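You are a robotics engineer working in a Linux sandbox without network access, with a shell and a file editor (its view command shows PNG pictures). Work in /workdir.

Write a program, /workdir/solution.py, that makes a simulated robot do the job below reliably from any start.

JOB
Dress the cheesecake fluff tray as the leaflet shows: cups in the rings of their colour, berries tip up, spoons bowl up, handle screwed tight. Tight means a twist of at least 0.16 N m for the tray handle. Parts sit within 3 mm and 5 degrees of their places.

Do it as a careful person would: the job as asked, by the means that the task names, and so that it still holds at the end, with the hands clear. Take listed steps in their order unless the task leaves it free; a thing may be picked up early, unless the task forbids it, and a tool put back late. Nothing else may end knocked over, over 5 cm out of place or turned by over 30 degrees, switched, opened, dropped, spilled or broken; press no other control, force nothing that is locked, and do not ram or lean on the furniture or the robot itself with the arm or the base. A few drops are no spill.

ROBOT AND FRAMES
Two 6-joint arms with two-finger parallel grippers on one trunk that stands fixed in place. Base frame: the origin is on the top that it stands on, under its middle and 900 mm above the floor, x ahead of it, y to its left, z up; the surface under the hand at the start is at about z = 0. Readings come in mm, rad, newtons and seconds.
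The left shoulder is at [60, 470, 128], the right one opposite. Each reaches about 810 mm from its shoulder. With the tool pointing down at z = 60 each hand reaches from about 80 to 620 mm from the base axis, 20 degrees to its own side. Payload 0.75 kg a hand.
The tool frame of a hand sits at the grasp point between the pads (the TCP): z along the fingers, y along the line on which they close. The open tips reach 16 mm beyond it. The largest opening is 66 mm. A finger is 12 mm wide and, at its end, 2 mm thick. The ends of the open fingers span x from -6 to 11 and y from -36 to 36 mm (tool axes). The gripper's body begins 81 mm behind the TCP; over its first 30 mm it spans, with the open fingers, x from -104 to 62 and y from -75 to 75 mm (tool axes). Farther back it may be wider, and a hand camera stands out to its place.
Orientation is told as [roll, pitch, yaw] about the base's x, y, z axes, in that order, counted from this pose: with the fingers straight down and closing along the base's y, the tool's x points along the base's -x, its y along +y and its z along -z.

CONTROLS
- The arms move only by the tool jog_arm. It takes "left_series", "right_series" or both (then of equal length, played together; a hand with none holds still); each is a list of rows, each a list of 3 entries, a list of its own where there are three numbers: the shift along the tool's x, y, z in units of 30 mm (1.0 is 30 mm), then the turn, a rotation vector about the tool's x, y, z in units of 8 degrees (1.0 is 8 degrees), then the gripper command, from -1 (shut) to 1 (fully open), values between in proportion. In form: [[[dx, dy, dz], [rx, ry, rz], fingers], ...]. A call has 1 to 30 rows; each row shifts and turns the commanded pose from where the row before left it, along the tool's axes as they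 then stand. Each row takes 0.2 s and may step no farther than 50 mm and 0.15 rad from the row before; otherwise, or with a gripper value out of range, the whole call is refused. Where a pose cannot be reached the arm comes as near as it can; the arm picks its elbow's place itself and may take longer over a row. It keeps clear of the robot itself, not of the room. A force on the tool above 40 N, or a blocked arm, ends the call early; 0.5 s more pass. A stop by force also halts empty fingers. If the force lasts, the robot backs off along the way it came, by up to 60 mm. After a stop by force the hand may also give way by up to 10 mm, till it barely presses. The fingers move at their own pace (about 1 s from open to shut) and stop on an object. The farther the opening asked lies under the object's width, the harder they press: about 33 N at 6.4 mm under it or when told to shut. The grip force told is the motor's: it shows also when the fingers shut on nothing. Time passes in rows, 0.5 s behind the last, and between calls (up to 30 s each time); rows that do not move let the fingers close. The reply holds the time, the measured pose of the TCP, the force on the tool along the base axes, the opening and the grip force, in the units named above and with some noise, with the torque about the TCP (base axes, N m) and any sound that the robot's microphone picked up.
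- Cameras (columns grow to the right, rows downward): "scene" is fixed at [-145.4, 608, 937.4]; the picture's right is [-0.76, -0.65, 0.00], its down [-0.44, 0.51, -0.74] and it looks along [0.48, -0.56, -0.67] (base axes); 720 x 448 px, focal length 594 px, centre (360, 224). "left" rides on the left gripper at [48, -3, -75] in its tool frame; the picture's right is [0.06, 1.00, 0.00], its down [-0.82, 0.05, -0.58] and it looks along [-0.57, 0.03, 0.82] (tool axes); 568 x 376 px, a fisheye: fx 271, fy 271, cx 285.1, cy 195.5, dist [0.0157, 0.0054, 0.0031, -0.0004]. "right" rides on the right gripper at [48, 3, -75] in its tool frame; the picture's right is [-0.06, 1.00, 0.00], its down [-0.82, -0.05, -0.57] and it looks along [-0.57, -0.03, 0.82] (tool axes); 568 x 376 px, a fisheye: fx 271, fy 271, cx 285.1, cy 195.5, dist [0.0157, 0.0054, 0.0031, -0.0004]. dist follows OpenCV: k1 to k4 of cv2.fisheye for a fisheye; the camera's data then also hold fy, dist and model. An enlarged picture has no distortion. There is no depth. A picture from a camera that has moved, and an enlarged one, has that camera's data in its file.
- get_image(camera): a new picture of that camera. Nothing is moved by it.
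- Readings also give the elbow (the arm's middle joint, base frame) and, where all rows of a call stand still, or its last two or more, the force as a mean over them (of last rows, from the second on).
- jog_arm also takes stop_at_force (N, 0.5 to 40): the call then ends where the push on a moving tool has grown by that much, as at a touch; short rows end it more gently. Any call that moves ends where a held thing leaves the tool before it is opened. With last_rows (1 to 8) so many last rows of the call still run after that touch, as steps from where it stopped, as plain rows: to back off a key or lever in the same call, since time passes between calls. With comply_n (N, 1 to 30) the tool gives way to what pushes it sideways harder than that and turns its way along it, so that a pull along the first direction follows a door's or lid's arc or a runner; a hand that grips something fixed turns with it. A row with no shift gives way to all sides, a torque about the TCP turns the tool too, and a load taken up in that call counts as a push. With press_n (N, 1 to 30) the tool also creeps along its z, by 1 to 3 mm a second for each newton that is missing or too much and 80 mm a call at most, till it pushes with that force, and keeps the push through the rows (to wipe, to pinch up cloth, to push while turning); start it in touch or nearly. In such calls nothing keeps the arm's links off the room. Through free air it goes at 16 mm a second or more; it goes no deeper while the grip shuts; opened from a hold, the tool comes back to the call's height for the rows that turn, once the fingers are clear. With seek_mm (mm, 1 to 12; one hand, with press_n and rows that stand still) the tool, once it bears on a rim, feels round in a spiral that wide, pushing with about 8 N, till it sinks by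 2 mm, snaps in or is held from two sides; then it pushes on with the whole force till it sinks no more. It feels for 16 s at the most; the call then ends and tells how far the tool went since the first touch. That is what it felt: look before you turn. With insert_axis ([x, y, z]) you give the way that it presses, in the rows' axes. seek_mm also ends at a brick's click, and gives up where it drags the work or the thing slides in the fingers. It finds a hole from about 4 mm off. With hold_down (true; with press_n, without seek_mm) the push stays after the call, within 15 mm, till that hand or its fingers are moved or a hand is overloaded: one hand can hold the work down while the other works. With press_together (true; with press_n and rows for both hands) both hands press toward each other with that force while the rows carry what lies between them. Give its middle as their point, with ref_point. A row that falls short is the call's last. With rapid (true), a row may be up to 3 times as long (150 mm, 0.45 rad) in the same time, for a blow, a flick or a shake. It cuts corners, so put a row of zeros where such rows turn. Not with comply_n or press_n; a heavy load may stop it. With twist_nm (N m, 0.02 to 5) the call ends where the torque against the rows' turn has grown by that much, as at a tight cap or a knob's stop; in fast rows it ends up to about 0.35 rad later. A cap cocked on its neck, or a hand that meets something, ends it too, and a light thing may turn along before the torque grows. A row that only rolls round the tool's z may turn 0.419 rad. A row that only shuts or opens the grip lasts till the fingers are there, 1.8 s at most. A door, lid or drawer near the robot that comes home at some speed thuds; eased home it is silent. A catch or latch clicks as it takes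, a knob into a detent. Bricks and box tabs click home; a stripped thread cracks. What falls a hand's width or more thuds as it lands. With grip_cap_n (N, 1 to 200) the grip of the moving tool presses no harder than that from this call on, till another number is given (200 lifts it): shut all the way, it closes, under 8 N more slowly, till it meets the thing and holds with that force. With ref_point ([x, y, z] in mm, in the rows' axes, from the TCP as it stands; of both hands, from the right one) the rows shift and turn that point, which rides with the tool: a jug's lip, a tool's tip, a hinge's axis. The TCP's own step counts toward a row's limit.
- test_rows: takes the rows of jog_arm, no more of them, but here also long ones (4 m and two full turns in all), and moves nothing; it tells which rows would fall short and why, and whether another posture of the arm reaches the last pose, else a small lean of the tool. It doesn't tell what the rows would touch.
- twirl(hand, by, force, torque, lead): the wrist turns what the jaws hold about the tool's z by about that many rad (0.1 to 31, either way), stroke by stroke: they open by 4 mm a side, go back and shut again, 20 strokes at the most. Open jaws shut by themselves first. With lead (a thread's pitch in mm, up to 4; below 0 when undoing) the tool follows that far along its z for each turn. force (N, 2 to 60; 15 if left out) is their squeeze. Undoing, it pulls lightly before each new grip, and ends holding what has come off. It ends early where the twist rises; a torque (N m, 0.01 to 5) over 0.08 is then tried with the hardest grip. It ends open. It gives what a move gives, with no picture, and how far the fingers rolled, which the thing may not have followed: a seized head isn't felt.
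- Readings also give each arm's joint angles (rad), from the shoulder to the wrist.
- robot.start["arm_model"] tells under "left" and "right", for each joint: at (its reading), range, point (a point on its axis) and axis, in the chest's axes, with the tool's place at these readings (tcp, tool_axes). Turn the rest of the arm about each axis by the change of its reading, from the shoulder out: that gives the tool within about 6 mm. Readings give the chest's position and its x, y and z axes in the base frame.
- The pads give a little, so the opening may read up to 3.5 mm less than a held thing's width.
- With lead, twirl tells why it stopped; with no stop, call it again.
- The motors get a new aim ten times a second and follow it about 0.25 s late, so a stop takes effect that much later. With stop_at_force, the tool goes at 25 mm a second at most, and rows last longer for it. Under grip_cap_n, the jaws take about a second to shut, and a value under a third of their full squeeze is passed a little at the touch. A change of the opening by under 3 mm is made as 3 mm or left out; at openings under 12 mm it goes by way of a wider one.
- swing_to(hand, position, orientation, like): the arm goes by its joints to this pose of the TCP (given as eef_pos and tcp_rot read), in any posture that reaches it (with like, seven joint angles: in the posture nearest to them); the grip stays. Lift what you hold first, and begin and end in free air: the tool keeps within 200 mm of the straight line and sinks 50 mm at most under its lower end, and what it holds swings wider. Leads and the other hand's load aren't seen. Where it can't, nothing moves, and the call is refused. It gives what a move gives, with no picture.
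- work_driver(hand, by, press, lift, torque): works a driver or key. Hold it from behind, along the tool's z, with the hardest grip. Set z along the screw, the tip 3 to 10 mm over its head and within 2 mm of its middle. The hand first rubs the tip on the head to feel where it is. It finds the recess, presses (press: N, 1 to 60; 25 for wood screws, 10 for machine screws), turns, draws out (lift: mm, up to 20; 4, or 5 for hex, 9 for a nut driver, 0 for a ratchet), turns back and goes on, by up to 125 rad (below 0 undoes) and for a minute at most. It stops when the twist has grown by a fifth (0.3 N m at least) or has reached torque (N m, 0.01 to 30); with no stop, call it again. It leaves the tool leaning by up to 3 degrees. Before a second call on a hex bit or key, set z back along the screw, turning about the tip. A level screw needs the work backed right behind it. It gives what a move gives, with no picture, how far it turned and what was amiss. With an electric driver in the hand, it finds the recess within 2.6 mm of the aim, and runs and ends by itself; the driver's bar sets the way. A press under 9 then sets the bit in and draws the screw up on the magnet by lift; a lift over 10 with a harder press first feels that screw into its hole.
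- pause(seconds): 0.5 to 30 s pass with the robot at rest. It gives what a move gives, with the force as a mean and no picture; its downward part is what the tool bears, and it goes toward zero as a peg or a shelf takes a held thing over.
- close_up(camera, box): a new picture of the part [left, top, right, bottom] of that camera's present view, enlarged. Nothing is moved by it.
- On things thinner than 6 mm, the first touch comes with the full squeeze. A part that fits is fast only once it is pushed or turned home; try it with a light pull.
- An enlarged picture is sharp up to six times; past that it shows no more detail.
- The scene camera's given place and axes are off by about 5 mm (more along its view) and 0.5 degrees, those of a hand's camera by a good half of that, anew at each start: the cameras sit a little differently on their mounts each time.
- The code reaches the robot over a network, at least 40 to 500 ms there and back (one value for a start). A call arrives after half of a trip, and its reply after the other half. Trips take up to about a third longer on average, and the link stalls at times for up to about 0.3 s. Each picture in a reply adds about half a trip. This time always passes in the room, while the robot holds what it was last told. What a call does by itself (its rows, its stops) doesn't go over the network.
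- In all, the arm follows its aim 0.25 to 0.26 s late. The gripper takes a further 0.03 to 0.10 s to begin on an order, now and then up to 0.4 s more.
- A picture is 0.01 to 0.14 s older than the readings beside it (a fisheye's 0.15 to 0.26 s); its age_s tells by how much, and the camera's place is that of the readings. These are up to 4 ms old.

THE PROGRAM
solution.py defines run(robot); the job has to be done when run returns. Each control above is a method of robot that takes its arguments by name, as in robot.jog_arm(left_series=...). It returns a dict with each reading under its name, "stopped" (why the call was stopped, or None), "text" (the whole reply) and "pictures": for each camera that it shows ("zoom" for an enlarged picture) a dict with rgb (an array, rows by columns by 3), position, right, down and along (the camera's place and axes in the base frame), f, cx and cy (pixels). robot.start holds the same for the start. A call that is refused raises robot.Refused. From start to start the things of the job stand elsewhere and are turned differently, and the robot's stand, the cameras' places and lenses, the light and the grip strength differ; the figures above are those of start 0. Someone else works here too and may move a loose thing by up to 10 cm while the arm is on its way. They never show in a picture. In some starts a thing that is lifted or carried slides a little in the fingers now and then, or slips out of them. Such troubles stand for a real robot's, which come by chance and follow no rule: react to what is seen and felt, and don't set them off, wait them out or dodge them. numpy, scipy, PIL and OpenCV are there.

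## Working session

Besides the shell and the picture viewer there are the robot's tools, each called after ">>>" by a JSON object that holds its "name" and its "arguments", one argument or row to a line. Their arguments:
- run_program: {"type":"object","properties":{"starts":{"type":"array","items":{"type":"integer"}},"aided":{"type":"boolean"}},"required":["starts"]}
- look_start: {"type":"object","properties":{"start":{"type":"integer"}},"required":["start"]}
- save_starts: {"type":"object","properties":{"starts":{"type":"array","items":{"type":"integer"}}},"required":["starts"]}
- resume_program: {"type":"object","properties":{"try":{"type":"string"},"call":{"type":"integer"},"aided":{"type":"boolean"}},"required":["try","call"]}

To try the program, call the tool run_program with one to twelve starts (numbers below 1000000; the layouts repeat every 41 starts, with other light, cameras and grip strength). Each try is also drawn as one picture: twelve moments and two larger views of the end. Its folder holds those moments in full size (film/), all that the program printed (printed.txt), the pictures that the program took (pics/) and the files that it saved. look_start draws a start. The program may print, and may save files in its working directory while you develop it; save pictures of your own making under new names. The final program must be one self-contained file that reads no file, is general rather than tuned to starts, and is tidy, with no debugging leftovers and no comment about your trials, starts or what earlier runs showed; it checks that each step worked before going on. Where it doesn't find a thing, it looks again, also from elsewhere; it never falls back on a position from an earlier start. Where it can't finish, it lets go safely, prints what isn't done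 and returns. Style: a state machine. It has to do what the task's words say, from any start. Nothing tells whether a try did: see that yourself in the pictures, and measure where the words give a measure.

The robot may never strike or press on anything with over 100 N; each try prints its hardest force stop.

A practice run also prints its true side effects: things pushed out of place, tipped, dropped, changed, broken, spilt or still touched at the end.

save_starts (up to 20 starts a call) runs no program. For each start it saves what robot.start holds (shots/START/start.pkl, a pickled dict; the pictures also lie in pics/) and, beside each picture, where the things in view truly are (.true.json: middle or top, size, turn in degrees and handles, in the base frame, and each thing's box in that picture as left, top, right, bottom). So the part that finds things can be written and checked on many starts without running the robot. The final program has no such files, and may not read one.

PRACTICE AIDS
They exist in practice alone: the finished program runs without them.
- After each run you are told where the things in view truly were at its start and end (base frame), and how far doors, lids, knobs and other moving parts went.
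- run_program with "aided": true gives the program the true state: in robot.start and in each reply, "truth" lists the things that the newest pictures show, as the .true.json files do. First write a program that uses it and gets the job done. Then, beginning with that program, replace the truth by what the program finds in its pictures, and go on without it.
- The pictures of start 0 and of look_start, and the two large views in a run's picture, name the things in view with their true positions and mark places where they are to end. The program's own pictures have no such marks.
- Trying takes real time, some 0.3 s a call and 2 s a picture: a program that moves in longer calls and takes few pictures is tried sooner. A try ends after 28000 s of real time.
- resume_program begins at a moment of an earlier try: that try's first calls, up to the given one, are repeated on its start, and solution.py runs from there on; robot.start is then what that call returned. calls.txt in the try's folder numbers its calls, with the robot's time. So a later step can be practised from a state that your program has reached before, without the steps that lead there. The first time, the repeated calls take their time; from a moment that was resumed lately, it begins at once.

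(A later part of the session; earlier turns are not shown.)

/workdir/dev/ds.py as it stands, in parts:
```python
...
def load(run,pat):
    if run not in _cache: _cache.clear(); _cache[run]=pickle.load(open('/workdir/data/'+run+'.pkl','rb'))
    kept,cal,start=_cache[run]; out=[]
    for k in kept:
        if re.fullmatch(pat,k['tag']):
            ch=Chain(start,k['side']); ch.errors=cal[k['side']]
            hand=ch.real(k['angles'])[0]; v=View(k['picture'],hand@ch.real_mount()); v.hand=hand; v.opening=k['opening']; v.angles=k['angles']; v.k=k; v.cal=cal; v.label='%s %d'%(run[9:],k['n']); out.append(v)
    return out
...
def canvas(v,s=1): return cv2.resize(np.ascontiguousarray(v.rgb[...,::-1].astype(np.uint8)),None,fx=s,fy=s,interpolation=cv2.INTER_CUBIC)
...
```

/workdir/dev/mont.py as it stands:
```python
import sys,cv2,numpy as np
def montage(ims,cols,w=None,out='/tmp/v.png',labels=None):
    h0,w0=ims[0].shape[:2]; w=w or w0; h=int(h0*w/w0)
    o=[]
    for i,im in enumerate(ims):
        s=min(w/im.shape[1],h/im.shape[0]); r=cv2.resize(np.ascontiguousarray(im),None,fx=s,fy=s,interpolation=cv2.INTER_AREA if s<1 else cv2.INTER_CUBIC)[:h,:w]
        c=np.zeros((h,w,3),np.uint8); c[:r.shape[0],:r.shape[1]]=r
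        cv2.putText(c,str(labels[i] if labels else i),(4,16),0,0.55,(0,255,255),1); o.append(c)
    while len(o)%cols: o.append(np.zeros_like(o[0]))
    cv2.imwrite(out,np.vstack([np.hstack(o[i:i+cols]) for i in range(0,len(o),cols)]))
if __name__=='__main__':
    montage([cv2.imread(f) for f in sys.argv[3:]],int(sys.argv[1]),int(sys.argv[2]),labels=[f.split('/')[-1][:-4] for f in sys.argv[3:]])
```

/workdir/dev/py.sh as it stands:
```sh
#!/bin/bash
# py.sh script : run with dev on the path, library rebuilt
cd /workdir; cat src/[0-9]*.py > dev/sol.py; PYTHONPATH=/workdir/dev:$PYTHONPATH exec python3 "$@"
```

```bash
cd /workdir && cat src/50_room.py dev/o2.py dev/ds.py dev/tap.py
```

```text
# ---------------------------------------------------------------- keeping clear

BACK_WALL, SIDE_WALL = 545.0, 640.0    # the room left to the arms: ahead of the robot and to either side
WAY_MARGIN = 11.0                      # clearance kept on the way, mm


def hand_spheres(opening):
    """Spheres (x, y, z, radius) that cover the gripper, tool frame."""
    spheres = []
    for depth in (0, 5, 11, 18, 26, 35, 45, 55, 66, 78):
        xs = np.linspace(-0.8 - 0.4 * min(depth, 68), 9.2 + 0.26 * min(depth, 68), 2 + depth // 15)
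        ys = opening / 2 + np.linspace(0.1 * depth, 1.7 + 0.48 * depth, 2 + depth // 25)
        spheres += [(x, side * y, 15.3 - depth, 0.3) for x in xs for y in ys for side in (-1, 1)]
    spheres += [(x, y, -82, 11) for x in (-10, 10) for y in range(-68, 69, 17)]
    spheres += [(50, 0, -84, 14), (32, 0, -92, 14), (0, 0, -125, 42), (0, 0, -160, 42), (0, 0, -200, 42)]
    spheres += [(x, 0, -114, 32) for x in (-45, -75, -102)]
    return np.array(spheres, float)


def arm_spheres(chain, angles):
    joints = chain.real(angles)[2]
    shares = np.linspace(0, 1, 8)[:, None]
    centres = np.vstack([joints[1] + (0.5 + shares / 2) * (joints[2] - joints[1]),
                         joints[2] + shares * (joints[4] - joints[2])])
    return np.c_[centres, np.full(len(centres), 42.0)]


def carried(pose, spheres):
    return np.c_[apply(pose, spheres[:, :3]), spheres[:, 3]]


def hand_at(point, azimuth, tilt):
    """The tool pose that has the fingertips at a point."""
    rotation = hand_rotation(azimuth, tilt)
    return frame(point - rotation @ PINCH, rotation)


def between(start, goal, stride=10.0):
    change = difference(goal, start)
    steps = int(max(np.linalg.norm(change[:3]), 150 * np.linalg.norm(change[3:])) / stride) + 1
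    return [nudge(start, change * share) for share in np.linspace(0, 1, steps + 1)]


class Room:
    """What an arm has to keep clear of: a floor, the walls, upright posts (x, y, radius, top) and spheres."""

    def __init__(self, floor, posts=(), spheres=()):
        self.floor = floor
        self.posts = np.reshape(posts, (-1, 4)).astype(float)
        self.spheres = np.reshape(spheres, (-1, 4)).astype(float)

    def clearance(self, spheres):
        x, y, z, radius = spheres.T
        gap = np.minimum.reduce([z - self.floor, BACK_WALL + 0.25 * (z - BOARD) - x, SIDE_WALL - np.abs(y)])
        if len(self.posts):
            beside = np.hypot(x[:, None] - self.posts[:, 0], y[:, None] - self.posts[:, 1]) - self.posts[:, 2]
            above = z[:, None] - self.posts[:, 3]
            apart = np.where((beside > 0) & (above > 0), np.hypot(beside, above), np.maximum(beside, above))
            gap = np.minimum(gap, apart.min(1))
        if len(self.spheres):
            apart = np.linalg.norm(spheres[:, None, :3] - self.spheres[:, :3], axis=-1) - self.spheres[:, 3]
            gap = np.minimum(gap, apart.min(1))
        return float((gap - radius).min())

    def along(self, poses, spheres):
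        """The least clearance of spheres that ride with the tool through these poses."""
        return min(self.clearance(carried(pose, spheres)) for pose in poses)

    def route(self, arm, goal, spheres):
        """Poses by which the hand, with these spheres, gets from where it is to the goal; None if there are none."""
        start = arm.pose
        ends = [(pose[:3, 3], self.along([pose], spheres) - 1.0) for pose in (start, goal)]

        def clear(pose):
            need = min([WAY_MARGIN] + [gap + 0.15 * np.linalg.norm(pose[:3, 3] - end) for end, gap in ends])
            return self.along([pose], spheres) >= need

        middle = nudge(start, difference(goal, start) / 2)
        inward = unit((arm.chain.shoulder - middle[:3, 3]) * [1, 1, 0])
        sideways = np.cross(UP, unit((goal - start)[:3, 3] * [1, 1, 0]))
        low = min(start[2, 3], goal[2, 3])
        options = [(0.0, [goal])]
        for height in np.arange(low, 380, 12.0):
            up, mid, over = (shifted(pose, UP * max(0.0, height - pose[2, 3])) for pose in (start, middle, goal))
            options.append((height - low + 1, [up, over, goal]))
            for detour in (60 * inward, 140 * inward, 60 * sideways, -60 * sideways):
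                options.append((height - low + 2 * np.linalg.norm(detour), [up, shifted(mid, detour), over, goal]))
            for back in (25, 50, 90):
                options.append((height - low + 2 * back, [up, shifted(over, back * inward), goal]))
                options.append((height - low + 2 * back, [shifted(up, back * inward), over, goal]))
        for _, poses in sorted(options, key=lambda option: option[0]):
            if any(arm.chain.strain(pose) > 1 for pose in poses):
                continue
            if not all(clear(pose) for a, b in zip([start] + poses, poses) for pose in between(a, b)):
                continue
            path = arm.trace(poses)
            if path is not None and min(self.clearance(arm_spheres(arm.chain, angles)) for angles in path) > 0:
                return poses
        return None

def truth(tap):
    for e in reversed(tap.log):
        if e['reply'].get('truth') and e['name'] in ('get_image', 'close_up', 'start'): return e['reply']['truth']
def near(tap, name, p=None, far=30):
    for e in reversed(tap.log):
        t = [x for x in (e['reply'].get('truth') or []) if name in x['name']]
        if t:
            if p is None: return t
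            b = min(t, key=lambda x: span(x['centre'], p))
            if span(b['centre'], p) < far: return b
def go(arm, room, goal, load=None):
    sp = hand_spheres(arm.opening)
    if load is not None: sp = np.vstack([sp, load])
    r = room.route(arm, goal, sp)
    if r is None: raise Trouble('no route')
    return arm.move(*r)
def body(a): return np.vstack([carried(a.pose, hand_spheres(a.opening)), arm_spheres(a.chain, a.angles)])
KEPT = []
def keep(tap, tag, v, **info):
    KEPT.append(dict(tag=tag, n=tap.n, side=v.arm.side, angles=v.angles, pose=v.pose, hand=v.hand, opening=v.opening, **info)); return v
def survey(tap, arm, tray, room):
    sg = 1 if arm.side == 'left' else -1
    c = tray[:3, 3]; views = []; out = []
    for az, tilt, back, z in [(0,0,0,250),(90,0,40,220),(55,15,60,220),(90,30,50,200),(30,30,40,200),(55,45,20,190),(140,0,0,220),(200,-25,0,240),(120,0,20,220),(55,20,70,260)]:
        a = np.radians(-sg * az)
        goal = frame(np.array([c[0]-20, c[1]+sg*50, z]) - heading(a) * back, hand_rotation(a, np.radians(tilt)))
        try: go(arm, room, goal)
        except Trouble as e: out.append('skip'); continue
        v = keep(tap, 'survey', arm.look()); views.append(v)
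        p = spot_tray(v)
        if p is None: out.append('none'); continue
        k = np.round(wrap(bearing(tray[:3,0]) - bearing(p[:3,0])) / (np.pi/3)); p = p @ frame([0,0,0], rot(UP*k*np.pi/3))
        p, I, share, n = fit_tray(v, p, (12,8,4,2,2), [15,15,15,.1,.1,.1])
        if share > 0.4: arm.sightings.append(sighting(v, tray, p, I))
        m = arm.chain.calibrate(arm.sightings, None); out.append('%.2f' % share)
    arm.fingers = fit_fingers(views, arm.chain.mount)
    m = arm.chain.calibrate(arm.sightings, arm.fingers); print(arm.side[0], len(m), arm.fingers is not None, m.max().round(1), end=' ')
def overview(tap, arm, c, room):
    sg = 1 if arm.side == 'left' else -1
    for x, y, az, tilt in [(290, 240, 0, -10), (400, 240, 0, -10), (400, 330, 0, -10), (290, 330, 0, -10)]:
        try: go(arm, room, frame([x, c[1] + sg * y, 320], hand_rotation(np.radians(az), np.radians(tilt))))
        except Trouble as e: print('skip over', x, y); continue
        keep(tap, 'over', arm.look())
        if sg < 0 and x == 400: keep(tap, 'overz', arm.look_at([[435, c[1] - 180, 90], [435, c[1] - 360, 90]], 25))
def posture(arm, room, point, opening, tilt, rise):
    sp = hand_spheres(opening); radial = bearing(point - arm.chain.shoulder); best = (-1e9,)
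    for d in np.radians(np.arange(-80, 81, 8)):
        pose = hand_at(point, radial + d, tilt)
        gap = room.along([pose, shifted(pose, UP*12), shifted(pose, UP*25)], sp); strain = arm.chain.strain(shifted(pose, UP*rise))
        score = min(gap, 9) - 100 * max(0, strain - 0.94) - 1.5 * abs(d)
        if score > best[0]: best = (score, radial + d, gap, strain)
    return best[1]

from scipy.optimize import linear_sum_assignment as _lsa
class Dropped(Trouble): pass
class World:
    def __init__(s, tap): s.tap = tap; s.k = 0; s.things = []; s.sync()
    def sync(s):
        for e in s.tap.log[s.k:]:
            T = e['reply'].get('truth') or []
            for name in {t['name'] for t in T}:
                new = [t for t in T if t['name'] == name]; old = [t for t in s.things if t['name'] == name]
                used = set()
                if old:
                    r, c = _lsa(np.array([[np.linalg.norm(np.subtract(a['centre'], b['centre'])) ** .5 for b in old] for a in new]))
                    for i, j in zip(r, c):
                        if len(new) <= len(old) and (s.k > 0) or np.linalg.norm(np.subtract(new[i]['centre'], old[j]['centre'])) < 10: old[j].update(new[i]); used.add(i)
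                s.things += [dict(t) for i, t in enumerate(new) if i not in used]
        s.k = len(s.tap.log)
    def at(s, name, p):
        s.sync(); c = [t for t in s.things if name in t['name'] and span(t['centre'], p) < 15]
        return c[0] if c else None
def job(tap):
    L, R = Arm(tap, 'left'), Arm(tap, 'right')
    c = near(tap, 'serving tray')[0]['centre']; tray = frame([c[0], c[1], DECK], rot(UP*np.pi/2)); dy = c[1] + 10
    room = Room(160, [[220, -355 + dy, 15, 208]])
    go(L, room, hand_at([300, 350, 300], -0.4, 0))
    survey(tap, R, tray, room)
    go(R, room, hand_at([300, -350, 300], 0.4, 0))
    survey(tap, L, tray, room); W = World(tap); W.k = 0; W.things = []; W.sync()
    tap.cal = dict(left=L.chain.errors, right=R.chain.errors, tray=tray)
    for arm in (L, R):
        def wrapjog(arm=arm, jog=arm._jog):
            def f(rows, **o):
                r = jog(rows, **o)
                if r and 'left the tool' in r: arm.resume(); raise Dropped(r)
                return r
            arm._jog = f
        wrapjog()
    S = lambda t: t and (t['centre'], t['yaw'], t['tilt'])
    litter = []
    def dropped(arm, what, t, e):
        print(what, 'TROUBLE', tap.n, str(e)[:40], 'hand', apply(arm.pose, PINCH))
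        if not isinstance(e, Dropped): raise e
        tap.pause(seconds=4); p = apply(arm.pose, PINCH); arm.set_opening(65.9)
        arm.move(hand_at(np.array([*(p[:2] - 0.2 * (p - arm.chain.shoulder)[:2]), 260]), bearing(p - arm.chain.shoulder), 0.1)); keep(tap, 'dropped', arm.look()); tap.get_image(camera='scene'); W.sync(); print('   lies', S(t))
        if t: litter.append([*t['centre'][:2], 45, t['centre'][2] + 35])
    def slid(arm, what, t, held, h):
        W.sync()
        if t:
            d = np.array(t['centre']) - apply(arm.pose @ held, [0, 0, h])
            if np.linalg.norm(d) > 2.7 or t['tilt'] > 3: print(what, 'SLID', tap.n, d, t['tilt'])
    cups = [np.array([x, y + dy, BOARD]) for x, y in [(240,205),(430,205),(335,205),(240,310),(335,310),(430,310)]]
    ts = [W.at('cup', p) for p in cups]
    wells = [apply(tray, WELLS[i]) - UP * 9 for i in (3, 2, 4, 5, 1, 0)]
    tilt = np.radians(33); placed = []
    fixed = [[*apply(tray, s)[:2], 8, SLEEVE_TOP] for s in SLEEVES] + [[c[0], c[1], 120, DECK], [c[0], c[1], 5, 98]] + [[220, -355 + dy, 15, 208]]
    rack = [np.array([435, -364 + 34*i + dy, BOARD]) for i in range(6)]
    posts = lambda l, r=28, h=67: [[p[0], p[1], r, p[2] + h] for p in l]
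    blocked = lambda p, r: any(span(p, q) < r + q[2] for q in litter)
    for i in range(6):
      try:
        cup, well, t = cups[i], wells[i], ts[i]
        if blocked(well, 35) or blocked(cup, 35): continue
        for k in range(3):
            room = Room(BOARD, fixed + litter + posts(cups[i:] + placed) + posts(rack, 11, 104))
            az = bearing(cup - L.chain.shoulder)
            go(L, room, hand_at(cup + UP*100 - heading(az)*20, az, tilt)); W.sync()
            if t is None or span(t['centre'], cup) < 3: break
            print('cup', i, 'MOVED', tap.n, cup, S(t)); cup = cups[i] = np.array([*t['centre'][:2], BOARD]); keep(tap, 'moved', L.look())
        grasp = hand_at(cup + UP*47, az, tilt)
        L.move(shifted(grasp, UP*35), grasp, stride=15); L.settle(grasp, within=(1,1,2)); W.sync()
        if t and span(t['centre'], cup) > 4: print('cup', i, 'MOVED LATE', tap.n, cup, S(t)); L.move(shifted(grasp, UP*55)); litter.append([*t['centre'][:2], 28, 131]); continue
        held = invert(L.pose) @ frame(cup)
        L.set_opening(0, force=200)
        load = carried(held, np.array([[*(d*r + UP*z)[:3], 1] for d in around(12) for r, z in [(20,0),(28,28),(28,62)]]))
        L.move(shifted(grasp, UP*20), free=True)
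        room = Room(BOARD, fixed + litter + posts(cups[i+1:] + placed) + posts(rack, 11, 104))
        az2 = bearing(well - L.chain.shoulder)
        put = hand_at(well + UP*47, az2, tilt); put = shifted(put, well - apply(put @ held, [0,0,0])); pt = held[:3, 3]
        go(L, room, shifted(put, UP*45), load)
        L.move(L.aimed(shifted(put, UP*15), pt), stride=12); L.settle(shifted(put, UP*15), pt, (0.8, 0.8, 3)); slid(L, 'cup %d' % i, t, held, 33.5)
        L.move(L.aimed(shifted(put, -UP*2), pt), stride=5, free=False)
        L.set_opening(65.9)
        L.move(shifted(put, UP*45), stride=15)
        placed.append(well)
      except Trouble as e: dropped(L, 'cup %d' % i, t, e)
    go(L, Room(BOARD, fixed + litter + posts(placed)), hand_at([325, 330 + dy, 260], -1.57, 0.2))
    sleeves = [apply(tray, SLEEVES[i]) + UP*28 for i in (5, 0, 4, 1, 3, 2)]
    az = np.pi/2; done = []
    R.set_opening(30)
    for i in range(6):
      try:
        sp, sl = rack[i], sleeves[i]; t = W.at('spoon', sp); tilt = np.radians(53 if i == 0 and dy > 10 else 48)
        if blocked(sl, 40) or blocked(sl - [0, 60, 0], 30): raise SystemExit
        room = Room(BOARD, fixed + litter + posts(placed) + posts(rack[i:] + done, 11, 104))
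        grasp = hand_at(sp + UP*64, az, tilt)
        go(R, room, shifted(grasp, [0, -35, 20]))
        R.move(grasp, stride=12); R.settle(grasp); W.sync()
        if t and span(t['centre'], sp) > 4: print('spoon', i, 'MOVED', S(t)); raise SystemExit
        held = invert(R.pose) @ frame(sp); pt = held[:3, 3]
        R.set_opening(0)
        R.move(R.aimed(shifted(grasp, UP*45)), stride=10)
        load = carried(held, np.array([[0, 0, z, 5 if z < 70 else 10] for z in range(4, 100, 10)]))
        room = Room(BOARD, fixed + litter + posts(placed) + posts(rack[i+1:] + done, 11, 104) + posts(rack, 9, 26))
        put = shifted(grasp, sl - apply(grasp, pt))
        go(R, room, shifted(put, UP*42), load)
        R.move(R.aimed(shifted(put, UP*8), pt), stride=12); R.settle(shifted(put, UP*8), pt, (0.6, 0.6, 2.5)); slid(R, 'spoon %d' % i, t, held, 51.5)
        R.move(R.aimed(shifted(put, -UP*27), pt), stride=5, free=False)
        R.set_opening(30)
        R.move(shifted(R.pose, [0, -35, 25]), stride=15)
        done.append(sl - UP*27.5)
      except Trouble as e: dropped(R, 'spoon %d' % i, t, e); R.set_opening(30)
    berries = [np.array([x, y + dy, BOARD]) for x, y in [(345,-210.5),(283,-210),(345,-272),(283,-272),(345,-334),(283,-334)]]
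    fixed = fixed + posts(done, 11, 104) + posts(rack, 9, 26); tilt = np.radians(38); put_b = []
    R.set_opening(42)
    for i in range(len(placed)):
      try:
        b, cup = berries[i], placed[-1 - i]; dish = cup + UP*60.5; t = W.at('berry', b)
        others = fixed + litter + posts(berries[i+1:] + put_b, 15, 33)
        room = Room(BOARD, others + posts(placed) + posts([b], 15, 33))
        az = posture(R, Room(BOARD, others + posts(placed)), b + UP*16, 42, tilt, 50)
        az2 = posture(R, Room(BOARD, others + posts([p for p in placed if p is not cup])), dish + UP*16, 38, tilt, 65)
        grasp = hand_at(b + UP*16, az, tilt)
        go(R, room, shifted(grasp, UP*40 - heading(az)*20))
        R.move(shifted(grasp, UP*20), grasp, stride=10); R.settle(grasp)
        held = invert(R.pose) @ frame(b); pt = held[:3, 3]
        R.set_opening(0, force=5)
        if R.opening < 20: print('berry', i, 'NOT THERE', S(t)); R.set_opening(42); R.move(shifted(grasp, UP*80)); keep(tap, 'moved', R.look()); continue
        R.move(R.aimed(shifted(grasp, UP*30)), stride=10)
        load = carried(held, np.array([[0, 0, 14, 15], [0, 0, 24, 9]]))
        room = Room(BOARD, others + posts(placed))
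        put = hand_at(dish + UP*16, az2, tilt); put = shifted(put, dish - apply(put, pt))
        go(R, room, shifted(put, UP*30), load)
        R.move(R.aimed(shifted(put, UP*8), pt), stride=12); R.settle(shifted(put, UP*8), pt, (0.7, 0.7, 2.5)); slid(R, 'berry %d' % i, t, held, 16.5)
        R.move(R.aimed(shifted(put, -UP*0.5), pt), stride=4, free=False)
        R.set_opening(38)
        R.move(shifted(R.pose, UP*35), stride=15); R.set_opening(42)
        put_b.append(dish)
      except Trouble as e: dropped(R, 'berry %d' % i, t, e); R.set_opening(42)
    fixed = fixed + litter + posts(placed) + posts(put_b, 15, 33)
    h = np.array([220, -355 + dy, BOARD]); tilt = np.radians(27 if dy < 10 else 33); az = bearing(h - R.chain.shoulder)
    grasp = hand_at(h + UP*124, az, tilt)
    try:
        go(R, Room(BOARD, fixed), shifted(grasp, UP*50 - heading(az)*15))
        R.move(shifted(grasp, UP*25), grasp, stride=10); R.settle(grasp, within=(.5,.5,1))
        held = invert(R.pose) @ frame(h); pt = held[:3, 3]
        R.set_opening(0, force=200)
        if R.opening < 20: print('handle NOT THERE')
        R.move(R.aimed(shifted(grasp, UP*30)), stride=10)
        fixed = [f for f in fixed if f[3] != 208]
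        load = carried(held, np.array([[0, 0, z, 9] for z in range(8, 110, 10)]))
        top = tray[:3, 3] + UP*16
        az2 = bearing(top - R.chain.shoulder)
        put = hand_at(top + UP*124, az2, tilt); put = shifted(put, top - apply(put, pt))
        go(R, Room(BOARD, fixed, body(L)), shifted(put, UP*25), load)
        keep(tap, 'handle low', R.look_at([top - UP*15, top + UP*150]), held=held)
    except Trouble as e: dropped(R, 'handle', None, e)
def run(robot):
    tap = Tap(robot); tap.cal = None
    try: job(tap)
    except BaseException as e: print('ENDED', tap.n, repr(e)[:80])
    tap.save(); _pickle.dump((KEPT, tap.cal), open('kept.pkl', 'wb'))
import sys,pickle,re,time,numpy as np,cv2
sys.path.insert(0,'/workdir/dev'); from sol import *
from mont import montage
np.set_printoptions(precision=1,suppress=True,linewidth=200)
_cache={}
def load(run,pat):
    if run not in _cache: _cache.clear(); _cache[run]=pickle.load(open('/workdir/data/'+run+'.pkl','rb'))
    kept,cal,start=_cache[run]; out=[]
    for k in kept:
        if re.fullmatch(pat,k['tag']):
            ch=Chain(start,k['side']); ch.errors=cal[k['side']]
            hand=ch.real(k['angles'])[0]; v=View(k['picture'],hand@ch.real_mount()); v.hand=hand; v.opening=k['opening']; v.angles=k['angles']; v.k=k; v.cal=cal; v.label='%s %d'%(run[9:],k['n']); out.append(v)
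    return out
def true(v,name,p):
    T=[t for t in v.k['truth'] if name in t['name']]
    return min(T,key=lambda t:np.linalg.norm(np.array(t['centre'])-p)) if T else None
def canvas(v,s=1): return cv2.resize(np.ascontiguousarray(v.rgb[...,::-1].astype(np.uint8)),None,fx=s,fy=s,interpolation=cv2.INTER_CUBIC)
def dots(im,px,s=1,col=(0,255,0),r=1):
    for p in np.reshape(px,(-1,2)):
        if np.all(np.abs(p)<5000): cv2.circle(im,tuple(int(x) for x in ((p+.5)*s-.5)*16),int(r*16),col,-1,cv2.LINE_AA,4)
def crop(im,px,s=1,m=20):
    px=np.reshape(px,(-1,2))*s; lo=np.maximum(px.min(0)-m*s,0).astype(int); hi=(px.max(0)+m*s).astype(int); return im[lo[1]:hi[1],lo[0]:hi[0]]


# ---- development only: logging and replay
import pickle as _pickle, os as _os, time as _time, traceback as _tb
np.set_printoptions(precision=2, suppress=True, linewidth=220)
class Tap:
    def __init__(s, robot, replay=None, upto=0):
        s.robot = robot; s.log = []; s.old = []; s.upto = upto
        s.Refused = robot.Refused if robot is not None else RuntimeError
        if replay:
            s.old = _pickle.load(open(replay, 'rb'))
        s.start = s.old[0]['reply'] if replay else robot.start
        s.log.append(dict(name='start', args={}, reply=s.start)); s.notes = []
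        s.truth = {}
    def __getattr__(s, name):
        def call(**k):
            n = len(s.log)
            if n <= s.upto:
                if n >= len(s.old): raise SystemExit('replay ended')
                e = s.old[n]
                if e['name'] != name or e['args'].get('camera') != k.get('camera') or set(e['args']) != set(k):
                    print('REPLAY DIVERGED at', n, name, e['name']); raise SystemExit('diverged')
                r = e['reply']
            else:
                r = dict(getattr(s.robot, name)(**k))
                if name not in ('get_image', 'close_up'):
                    r['pictures'] = {}
            s.log.append(dict(name=name, args=k, reply=r))
            if r.get('stopped'): print('  [%d] STOPPED %s' % (n, r['stopped']))
            if 'sound' in r.get('text', '').lower() or r.get('sound'): print('  [%d] SOUND' % n, r.get('sound'), [l for l in r['text'].split('\n') if 'sound' in l.lower()])
            return r
        return call
    @property
    def n(s): return len(s.log) - 1
    def save(s): _pickle.dump(s.log, open('log.pkl', 'wb'))
```

```bash
cd /workdir && cat dev/o1.py | sed -n 45,200p; cat dev/x7.py dev/x8.py dev/mont.py; ls runs | head -40; cat shots/0/*.true.json 2>/dev/null | head -c 1500; ls shots/0 shots/0/pics
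```

```text
        if sg < 0 and x == 400: keep(tap, 'overz', arm.look_at([[435, c[1] - 180, 90], [435, c[1] - 360, 90]], 25))
def posture(arm, room, point, opening, tilt, rise):
    sp = hand_spheres(opening); radial = bearing(point - arm.chain.shoulder); best = (-1e9,)
    for d in np.radians(np.arange(-80, 81, 8)):
        pose = hand_at(point, radial + d, tilt)
        gap = room.along([pose, shifted(pose, UP*12), shifted(pose, UP*25)], sp); strain = arm.chain.strain(shifted(pose, UP*rise))
        score = min(gap, 9) - 100 * max(0, strain - 0.94) - 1.5 * abs(d)
        if score > best[0]: best = (score, radial + d, gap, strain)
    return best[1]
def job(tap):
    L, R = Arm(tap, 'left'), Arm(tap, 'right')
    c = near(tap, 'serving tray')[0]['centre']; tray = frame([c[0], c[1], DECK], rot(UP*np.pi/2)); dy = c[1] + 10
    room = Room(160, [[220, -355 + dy, 15, 208]])
    go(L, room, hand_at([300, 350, 300], -0.4, 0))
    survey(tap, R, tray, room); overview(tap, R, c, room)
    go(R, room, hand_at([300, -350, 300], 0.4, 0))
    survey(tap, L, tray, room); overview(tap, L, c, room)
    tap.cal = dict(left=L.chain.errors, right=R.chain.errors, tray=tray)
    cups = [np.array([x, y + dy, BOARD]) for x, y in [(240,205),(430,205),(335,205),(240,310),(335,310),(430,310)]]
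    wells = [apply(tray, WELLS[i]) - UP * 9 for i in (3, 2, 4, 5, 1, 0)]
    tilt = np.radians(33); placed = []
    fixed = [[*apply(tray, s)[:2], 8, SLEEVE_TOP] for s in SLEEVES] + [[c[0], c[1], 120, DECK], [c[0], c[1], 5, 98]] + [[220, -355 + dy, 15, 208]]
    rack = [np.array([435, -364 + 34*i + dy, BOARD]) for i in range(6)]
    posts = lambda l, r=28, h=67: [[p[0], p[1], r, p[2] + h] for p in l]
    for i in range(6):
      try:
        cup, well = cups[i], wells[i]
        for k in range(3):
            room = Room(BOARD, fixed + posts(cups[i:] + placed) + posts(rack, 11, 104))
            az = bearing(cup - L.chain.shoulder)
            go(L, room, hand_at(cup + UP*100 - heading(az)*20, az, tilt))
            keep(tap, 'cup hover', L.look(), at=cup); tap.get_image(camera='scene')
            t = [x for x in truth(tap) if 'cup' in x['name'] and not any(span(x['centre'], p) < 5 for p in cups[i+1:] + placed)]
            if len(t) != 1 or span(t[0]['centre'], cup) < 2: break
            print('CUP MOVED', tap.n, cup, t[0]['centre']); cup = cups[i] = np.array([*t[0]['centre'][:2], BOARD])
        grasp = hand_at(cup + UP*47, az, tilt)
        L.move(shifted(grasp, UP*35), grasp, stride=15); L.settle(grasp, within=(1,1,2)); keep(tap, 'cup at', L.look(), at=cup)
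        held = invert(L.pose) @ frame(cup)
        L.set_opening(0, force=15)
        load = carried(held, np.array([[*(d*r + UP*z)[:3], 1] for d in around(12) for r, z in [(20,0),(28,28),(28,62)]]))
        L.move(shifted(grasp, UP*20), free=True); keep(tap, 'cup lifted', L.look(), held=held)
        room = Room(BOARD, fixed + posts(cups[i+1:] + placed) + posts(rack, 11, 104))
        az2 = bearing(well - L.chain.shoulder)
        put = hand_at(well + UP*47, az2, tilt); put = shifted(put, well - apply(put @ held, [0,0,0])); pt = held[:3, 3]
        go(L, room, shifted(put, UP*45), load); keep(tap, 'cup over', L.look(), held=held, at=well)
        L.move(L.aimed(shifted(put, UP*15), pt), stride=12); L.settle(shifted(put, UP*15), pt, (0.8, 0.8, 3)); keep(tap, 'cup low', L.look(), held=held, at=well)
        L.move(L.aimed(shifted(put, -UP*2), pt), stride=5, free=False)
        L.set_opening(65.9)
        L.move(shifted(put, UP*45), stride=15); keep(tap, 'cup left', L.look(), at=well)
        placed.append(well)
      except Trouble as e: print('cup', i, e); L.set_opening(65.9)
    go(L, Room(BOARD, fixed + posts(placed)), hand_at([325, 230 + dy, 230], -1.57, 0.2)); keep(tap, 'cups done', L.look())
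    sleeves = [apply(tray, SLEEVES[i]) + UP*28 for i in (5, 0, 4, 1, 3, 2)]
    tilt = np.radians(46); az = np.pi/2; done = []
    R.set_opening(30)
    for i in range(6):
      try:
        sp, sl = rack[i], sleeves[i]
        room = Room(BOARD, fixed + posts(placed) + posts(rack[i:] + done, 11, 104))
        grasp = hand_at(sp + UP*62, az, tilt)
        go(R, room, hand_at(sp + [-45, -30, 105], np.radians(35), np.radians(25))); keep(tap, 'spoon side', R.look_at([sp, sp + UP*104], 25), at=sp)
        go(R, room, shifted(grasp, [0, -35, 20])); keep(tap, 'spoon hover', R.look_at([sp, sp + UP*104]), at=sp)
        R.move(grasp, stride=12); R.settle(grasp)
        held = invert(R.pose) @ frame(sp); pt = held[:3, 3]
        R.set_opening(0)
        R.move(R.aimed(shifted(grasp, UP*45)), stride=10); keep(tap, 'spoon lifted', R.look_at([sp + UP*40, sp + UP*110]), held=held)
        load = carried(held, np.array([[0, 0, z, 5 if z < 70 else 10] for z in range(4, 100, 10)]))
        room = Room(BOARD, fixed + posts(placed) + posts(rack[i+1:] + done, 11, 104) + posts(rack, 9, 26))
        put = shifted(grasp, sl - apply(grasp, pt))
        go(R, room, shifted(put, UP*42), load); keep(tap, 'spoon over', R.look_at([sl + UP*35, sl + UP*110]), held=held, at=sl); keep(tap, 'spoon overL', L.look_at([sl, sl + UP*140]), held=R.pose @ held, at=sl)
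        R.move(R.aimed(shifted(put, UP*8), pt), stride=12); R.settle(shifted(put, UP*8), pt, (0.6, 0.6, 2.5))
        keep(tap, 'spoon low', R.look_at([sl - UP*10, sl + UP*70]), held=held, at=sl); keep(tap, 'spoon lowL', L.look_at([sl - UP*30, sl + UP*70]), held=R.pose @ held, at=sl)
        R.move(R.aimed(shifted(put, -UP*27), pt), stride=5, free=False)
        R.set_opening(30)
        R.move(shifted(R.pose, [0, -35, 25]), stride=15); keep(tap, 'spoon left', R.look_at([sl - UP*10, sl + UP*80]), at=sl)
        done.append(sl - UP*27.5)
      except Trouble as e: print('spoon', i, e); R.set_opening(30)
    keep(tap, 'spoons done', L.look_at([tray[:3, 3] + d for d in around(8) * 125 + UP * 30]))
    berries = [np.array([x, y + dy, BOARD]) for x, y in [(345,-210.5),(283,-210),(345,-272),(283,-272),(345,-334),(283,-334)]]
    fixed = fixed + posts(done, 11, 104) + posts(rack, 9, 26); tilt = np.radians(38); put_b = []
    R.set_opening(42)
    for i in range(len(placed)):
      try:
        b, cup = berries[i], placed[-1 - i]; dish = cup + UP*60.5
        others = fixed + posts(berries[i+1:] + put_b, 15, 33)
        room = Room(BOARD, others + posts(placed) + posts([b], 15, 33))
        az = posture(R, Room(BOARD, others + posts(placed)), b + UP*16, 42, tilt, 50)
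        az2 = posture(R, Room(BOARD, others + posts([p for p in placed if p is not cup])), dish + UP*16, 38, tilt, 65)
        grasp = hand_at(b + UP*16, az, tilt)
        go(R, room, shifted(grasp, UP*40 - heading(az)*20)); keep(tap, 'berry hover', R.look(), at=b)
        R.move(shifted(grasp, UP*20), grasp, stride=10); R.settle(grasp)
        held = invert(R.pose) @ frame(b); pt = held[:3, 3]
        R.set_opening(0, force=5)
        R.move(R.aimed(shifted(grasp, UP*30)), stride=10); keep(tap, 'berry lifted', R.look(), held=held)
        load = carried(held, np.array([[0, 0, 14, 15], [0, 0, 24, 9]]))
        room = Room(BOARD, others + posts(placed))
        put = hand_at(dish + UP*16, az2, tilt); put = shifted(put, dish - apply(put, pt))
        go(R, room, shifted(put, UP*30), load); keep(tap, 'berry over', R.look(), held=held, at=dish)
        R.move(R.aimed(shifted(put, UP*8), pt), stride=12); R.settle(shifted(put, UP*8), pt, (0.7, 0.7, 2.5))
        R.move(R.aimed(shifted(put, -UP*0.5), pt), stride=4, free=False); keep(tap, 'berry down', R.look(), held=held, at=dish)
        R.set_opening(38)
        R.move(shifted(R.pose, UP*35), stride=15); R.set_opening(42); keep(tap, 'berry left', R.look(), at=dish)
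        put_b.append(dish)
      except Trouble as e: print('berry', i, e); R.set_opening(42)
    fixed = fixed + posts(placed) + posts(put_b, 15, 33)
    h = np.array([220, -355 + dy, BOARD]); tilt = np.radians(27); az = bearing(h - R.chain.shoulder)
    grasp = hand_at(h + UP*124, az, tilt)
    go(R, Room(BOARD, fixed), shifted(grasp, UP*50 - heading(az)*15)); keep(tap, 'handle hover', R.look_at([h, h + UP*144], 30), at=h)
    R.move(shifted(grasp, UP*25), grasp, stride=10); R.settle(grasp, within=(.5,.5,1))
    held = invert(R.pose) @ frame(h); pt = held[:3, 3]
    R.set_opening(0, force=20)
    R.move(R.aimed(shifted(grasp, UP*30)), stride=10); keep(tap, 'handle lifted', R.look_at([h + UP*30, h + UP*170], 20), held=held)
    fixed = [f for f in fixed if f[3] != 208]
    load = carried(held, np.array([[0, 0, z, 9] for z in range(8, 110, 10)]))
    top = tray[:3, 3] + UP*16
    az2 = bearing(top - R.chain.shoulder)
    put = hand_at(top + UP*124, az2, tilt); put = shifted(put, top - apply(put, pt))
    go(L, Room(BOARD, fixed), hand_at([385, 140 + dy, 215], -2.0, 0.15))
    room = Room(BOARD, fixed, body(L))
    go(R, room, shifted(put, UP*25), load)
    R.move(R.aimed(shifted(put, UP*6), pt), stride=12); R.settle(shifted(put, UP*6), pt, (0.5, 0.5, 2.5))
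    keep(tap, 'handle low', R.look_at([top - UP*15, top + UP*130]), held=held); keep(tap, 'handle lowL', L.look_at([top - UP*15, top + UP*50]), held=R.pose @ held)
    for dz in (0, -4):
        R.move(R.aimed(shifted(put, UP*dz), pt), stride=3, free=False)
    keep(tap, 'handle downL', L.look_at([top - UP*15, top + UP*50]), held=R.pose @ held)
    R.set_opening(40); keep(tap, 'handle free', R.look_at([top - UP*15, top + UP*130]))
def run(robot):
    tap = Tap(robot); tap.cal = None
    try: job(tap)
    except BaseException: print(_tb.format_exc())
    tap.save(); _pickle.dump((KEPT, tap.cal), open('kept.pkl', 'wb'))
def body(a): return np.vstack([carried(a.pose, hand_spheres(a.opening)), arm_spheres(a.chain, a.angles)])
def job3(tap, L, R, tray, dy, fixed, h, tilt, az, grasp, **_):
    F = lambda: (R.reply['right_contact_force'], R.reply['right_wrist_torque'])
    R.move(shifted(grasp, UP*25), grasp, stride=10); print(' settled', R.settle(grasp, within=(.5,.5,1)), R.miss(grasp))
    held = invert(R.pose) @ frame(h); pt = held[:3, 3]
    R.set_opening(0, force=20); print(tap.n, ' width', R.opening, R.reply['right_grip_force'], R.miss(grasp)); R.look()
    R.move(R.aimed(shifted(grasp, UP*30)), stride=10); R.look(); R.look_at([h + UP*30, h + UP*170], 20)
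    fixed = [f for f in fixed if f[3] != 208]
    load = carried(held, np.array([[0, 0, z, 9] for z in range(8, 110, 10)]))
    top = tray[:3, 3] + UP*16
    az2 = bearing(top - R.chain.shoulder)
    put = hand_at(top + UP*124, az2, tilt); put = shifted(put, top - apply(put, pt))
    go(L, Room(BOARD, fixed), hand_at([385, 140 + dy, 215], -2.0, 0.15))
    room = Room(BOARD, fixed, body(L))
    print('gap', room.along([shifted(put, UP*25)], hand_spheres(29)))
    for p in room.route(R, shifted(put, UP*25), np.vstack([load, hand_spheres(29)])): print('route', apply(p, pt))
    go(R, room, shifted(put, UP*25), load); print(' over', R.miss(shifted(put, UP*25), pt))
    R.move(R.aimed(shifted(put, UP*6), pt), stride=12); print(' settled', R.settle(shifted(put, UP*6), pt, (0.5, 0.5, 2.5)), R.miss(put, pt))
    R.look(); R.look_at([top - UP*15, top + UP*30]); L.look_at([top - UP*15, top + UP*30]); print('ABOVE', tap.n)
    for dz in (0, -4):
        R.move(R.aimed(shifted(put, UP*dz), pt), stride=3, free=False); print(dz, R.miss(put, pt), F()); L.look_at([top - UP*15, top + UP*30])
    print('DOWN', tap.n)
    go(L, Room(BOARD, fixed), hand_at([425, 220 + dy, 285], -2.0, 0.15))
    axis = top * [1, 1, 0]; z = apply(R.pose, PINCH)[2]
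    def cone(a, z): return hand_at(axis + UP*z, az2 + np.radians(a), tilt)
    R.set_opening(0, force=7)
    start = 0
    for k in range(20):
        poses = [cone(a, z - 1.0 * (start - a) / 120) for a in np.arange(start - 10, -56, -5)]
        R.move(*poses, free=False)
        lag = R.command - R.angles
        print(tap.n, 'stroke', k, 'miss', R.miss(poses[-1]), 'z %.1f' % apply(R.pose, PINCH)[2], 'roll lag %.1f' % (lag[5]*1e3), F(), R.opening, R.reply['right_grip_force'])
        R.set_opening(40)
        if k % 2 == 0: L.look_at([top - UP*15, top + UP*15])
        start = 55
        R.move(*[cone(a, z) for a in np.arange(-45, 56, 10)]); R.settle(cone(55, z), within=(.6,.6,1.5))
        if k % 4 == 0: R.look()
        R.set_opening(0, force=7)
    return locals()
def job4(tap, L, R, cone, z, top, **_):
    def tq():
        r = R.reply; t = np.array(r['right_wrist_torque']); return 'roll %.3f vert %.2f' % (-t @ read_pose(r, 'right')[:3, 2], t[2])
    R.set_opening(40); a = 55
    for a in range(52, 30, -3):
        R.move(cone(a, z)); print('free', a, tq())
    R.settle(cone(a, z))
    for force in (12, 20, 200):
        R.set_opening(0, force=force); print('grip', R.reply['right_grip_force'], tq())
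        for k in range(10):
            a -= 3; R.move(cone(a, z), free=False); print(force, a, tq(), R.miss(cone(a, z)), R.reply['right_contact_force'], R.reply['right_grip_force'])
        L.look_at([top - UP*15, top + UP*15])
    print(R.reply['text'])
    for k in range(20):
        a += 3; R.move(cone(a, z), free=False); print('undo', a, tq())
    R.set_opening(40)
import sys,cv2,numpy as np
def montage(ims,cols,w=None,out='/tmp/v.png',labels=None):
    h0,w0=ims[0].shape[:2]; w=w or w0; h=int(h0*w/w0)
    o=[]
    for i,im in enumerate(ims):
        s=min(w/im.shape[1],h/im.shape[0]); r=cv2.resize(np.ascontiguousarray(im),None,fx=s,fy=s,interpolation=cv2.INTER_AREA if s<1 else cv2.INTER_CUBIC)[:h,:w]
        c=np.zeros((h,w,3),np.uint8); c[:r.shape[0],:r.shape[1]]=r
        cv2.putText(c,str(labels[i] if labels else i),(4,16),0,0.55,(0,255,255),1); o.append(c)
    while len(o)%cols: o.append(np.zeros_like(o[0]))
    cv2.imwrite(out,np.vstack([np.hstack(o[i:i+cols]) for i in range(0,len(o),cols)]))
if __name__=='__main__':
    montage([cv2.imread(f) for f in sys.argv[3:]],int(sys.argv[1]),int(sys.argv[2]),labels=[f.split('/')[-1][:-4] for f in sys.argv[3:]])
002_start1
004_start0
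005_start0
006_start0
006_start2
007_start0
008_start0
009_start0
010_start0
011_start0
012_start0
013_start0
014_start0
015_start0
016_start0
017_start0
018_start0
019_start2
019_start4
019_start8
019_start9
020_start1
020_start10
020_start11
020_start3
020_start4
020_start5
020_start6
020_start7
shots/0:
pics
start.pkl

shots/0/pics:
000_left.json
000_left.png
000_left.true.json
000_right.json
000_right.png
000_right.true.json
000_scene.json
000_scene.png
000_scene.true.json
```

View /workdir/start0/pics/000_scene.png

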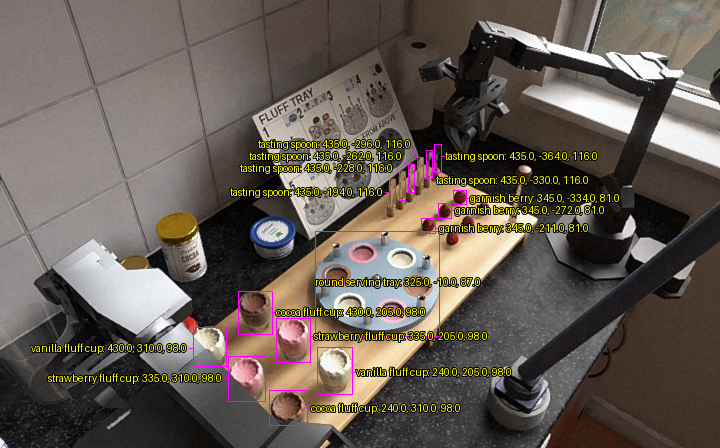

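```bash
cd /workdir && cat > /tmp/a.py <<'E'
from ds import *
V=load('019_start8','over|overz|cup hover|cups done')
print([(v.k['tag'],v.k['side']) for v in V])
montage([canvas(v) for v in V[:9]],3,568,labels=[v.k['tag'] for v in V])
E
bash dev/py.sh /tmp/a.py
```

```text
[('over', 'right'), ('over', 'right'), ('overz', 'right'), ('over', 'right'), ('over', 'left'), ('over', 'left'), ('over', 'left'), ('cup hover', 'left'), ('cup hover', 'left'), ('cup hover', 'left'), ('cup hover', 'left'), ('cup hover', 'left'), ('cup hover', 'left'), ('cups done', 'left')]
```

View /tmp/v.png

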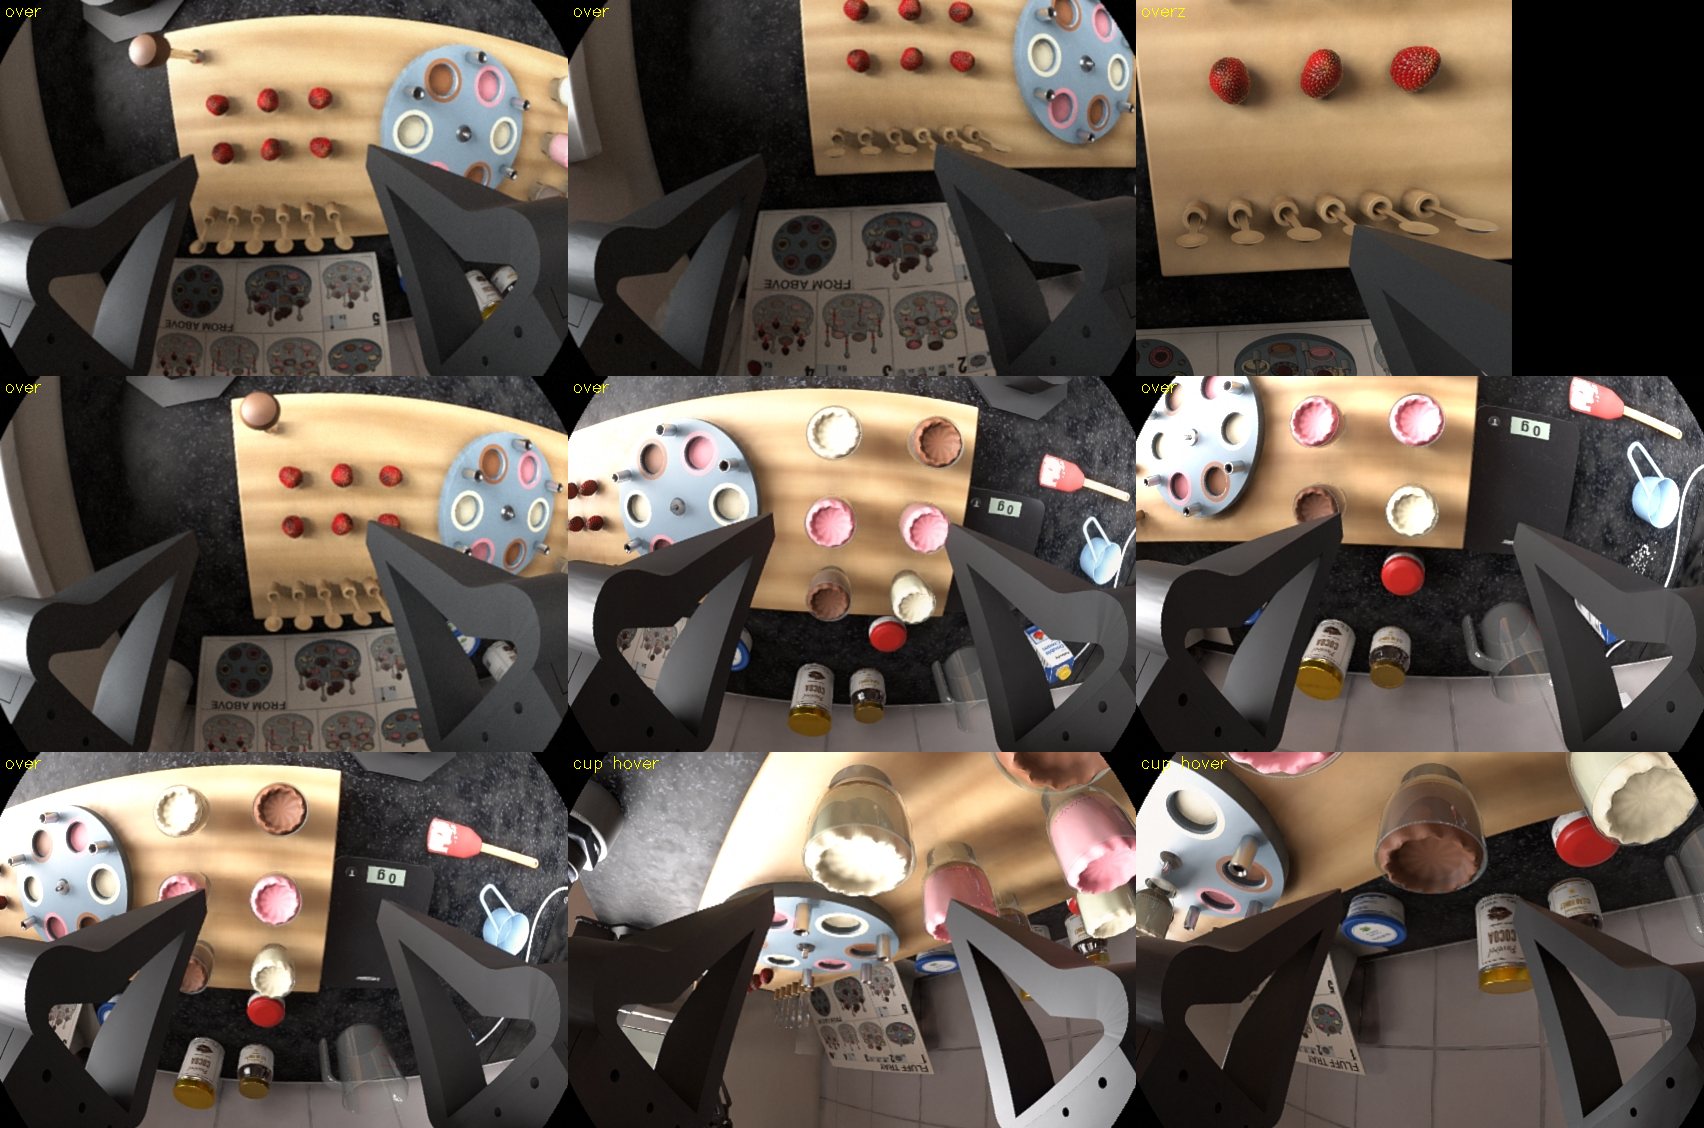

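```bash
cd /workdir && cat > /tmp/a.py <<'E'
from ds import *
out=[];lab=[]
for t in ['cup at','cup lifted','cup over','cup low','cup left','berry hover','berry lifted','berry over','berry down','berry left']:
    v=load('019_start8',t)[3]; out.append(canvas(v)); lab.append(t)
montage(out,3,520,labels=lab)
out=[];lab=[]
for t in ['spoon side','spoon hover','spoon lifted','spoon over','spoon overL','spoon low','spoon lowL','spoon left','spoons done','handle hover','handle lifted','handle low','handle lowL','handle downL','handle free']:
    V=load('019_start8',t); v=V[min(3,len(V)-1)]; out.append(canvas(v)); lab.append(t)
montage(out,5,340,labels=lab,out='/tmp/v2.png')
E
bash dev/py.sh /tmp/a.py
```

```text
(no output)
```

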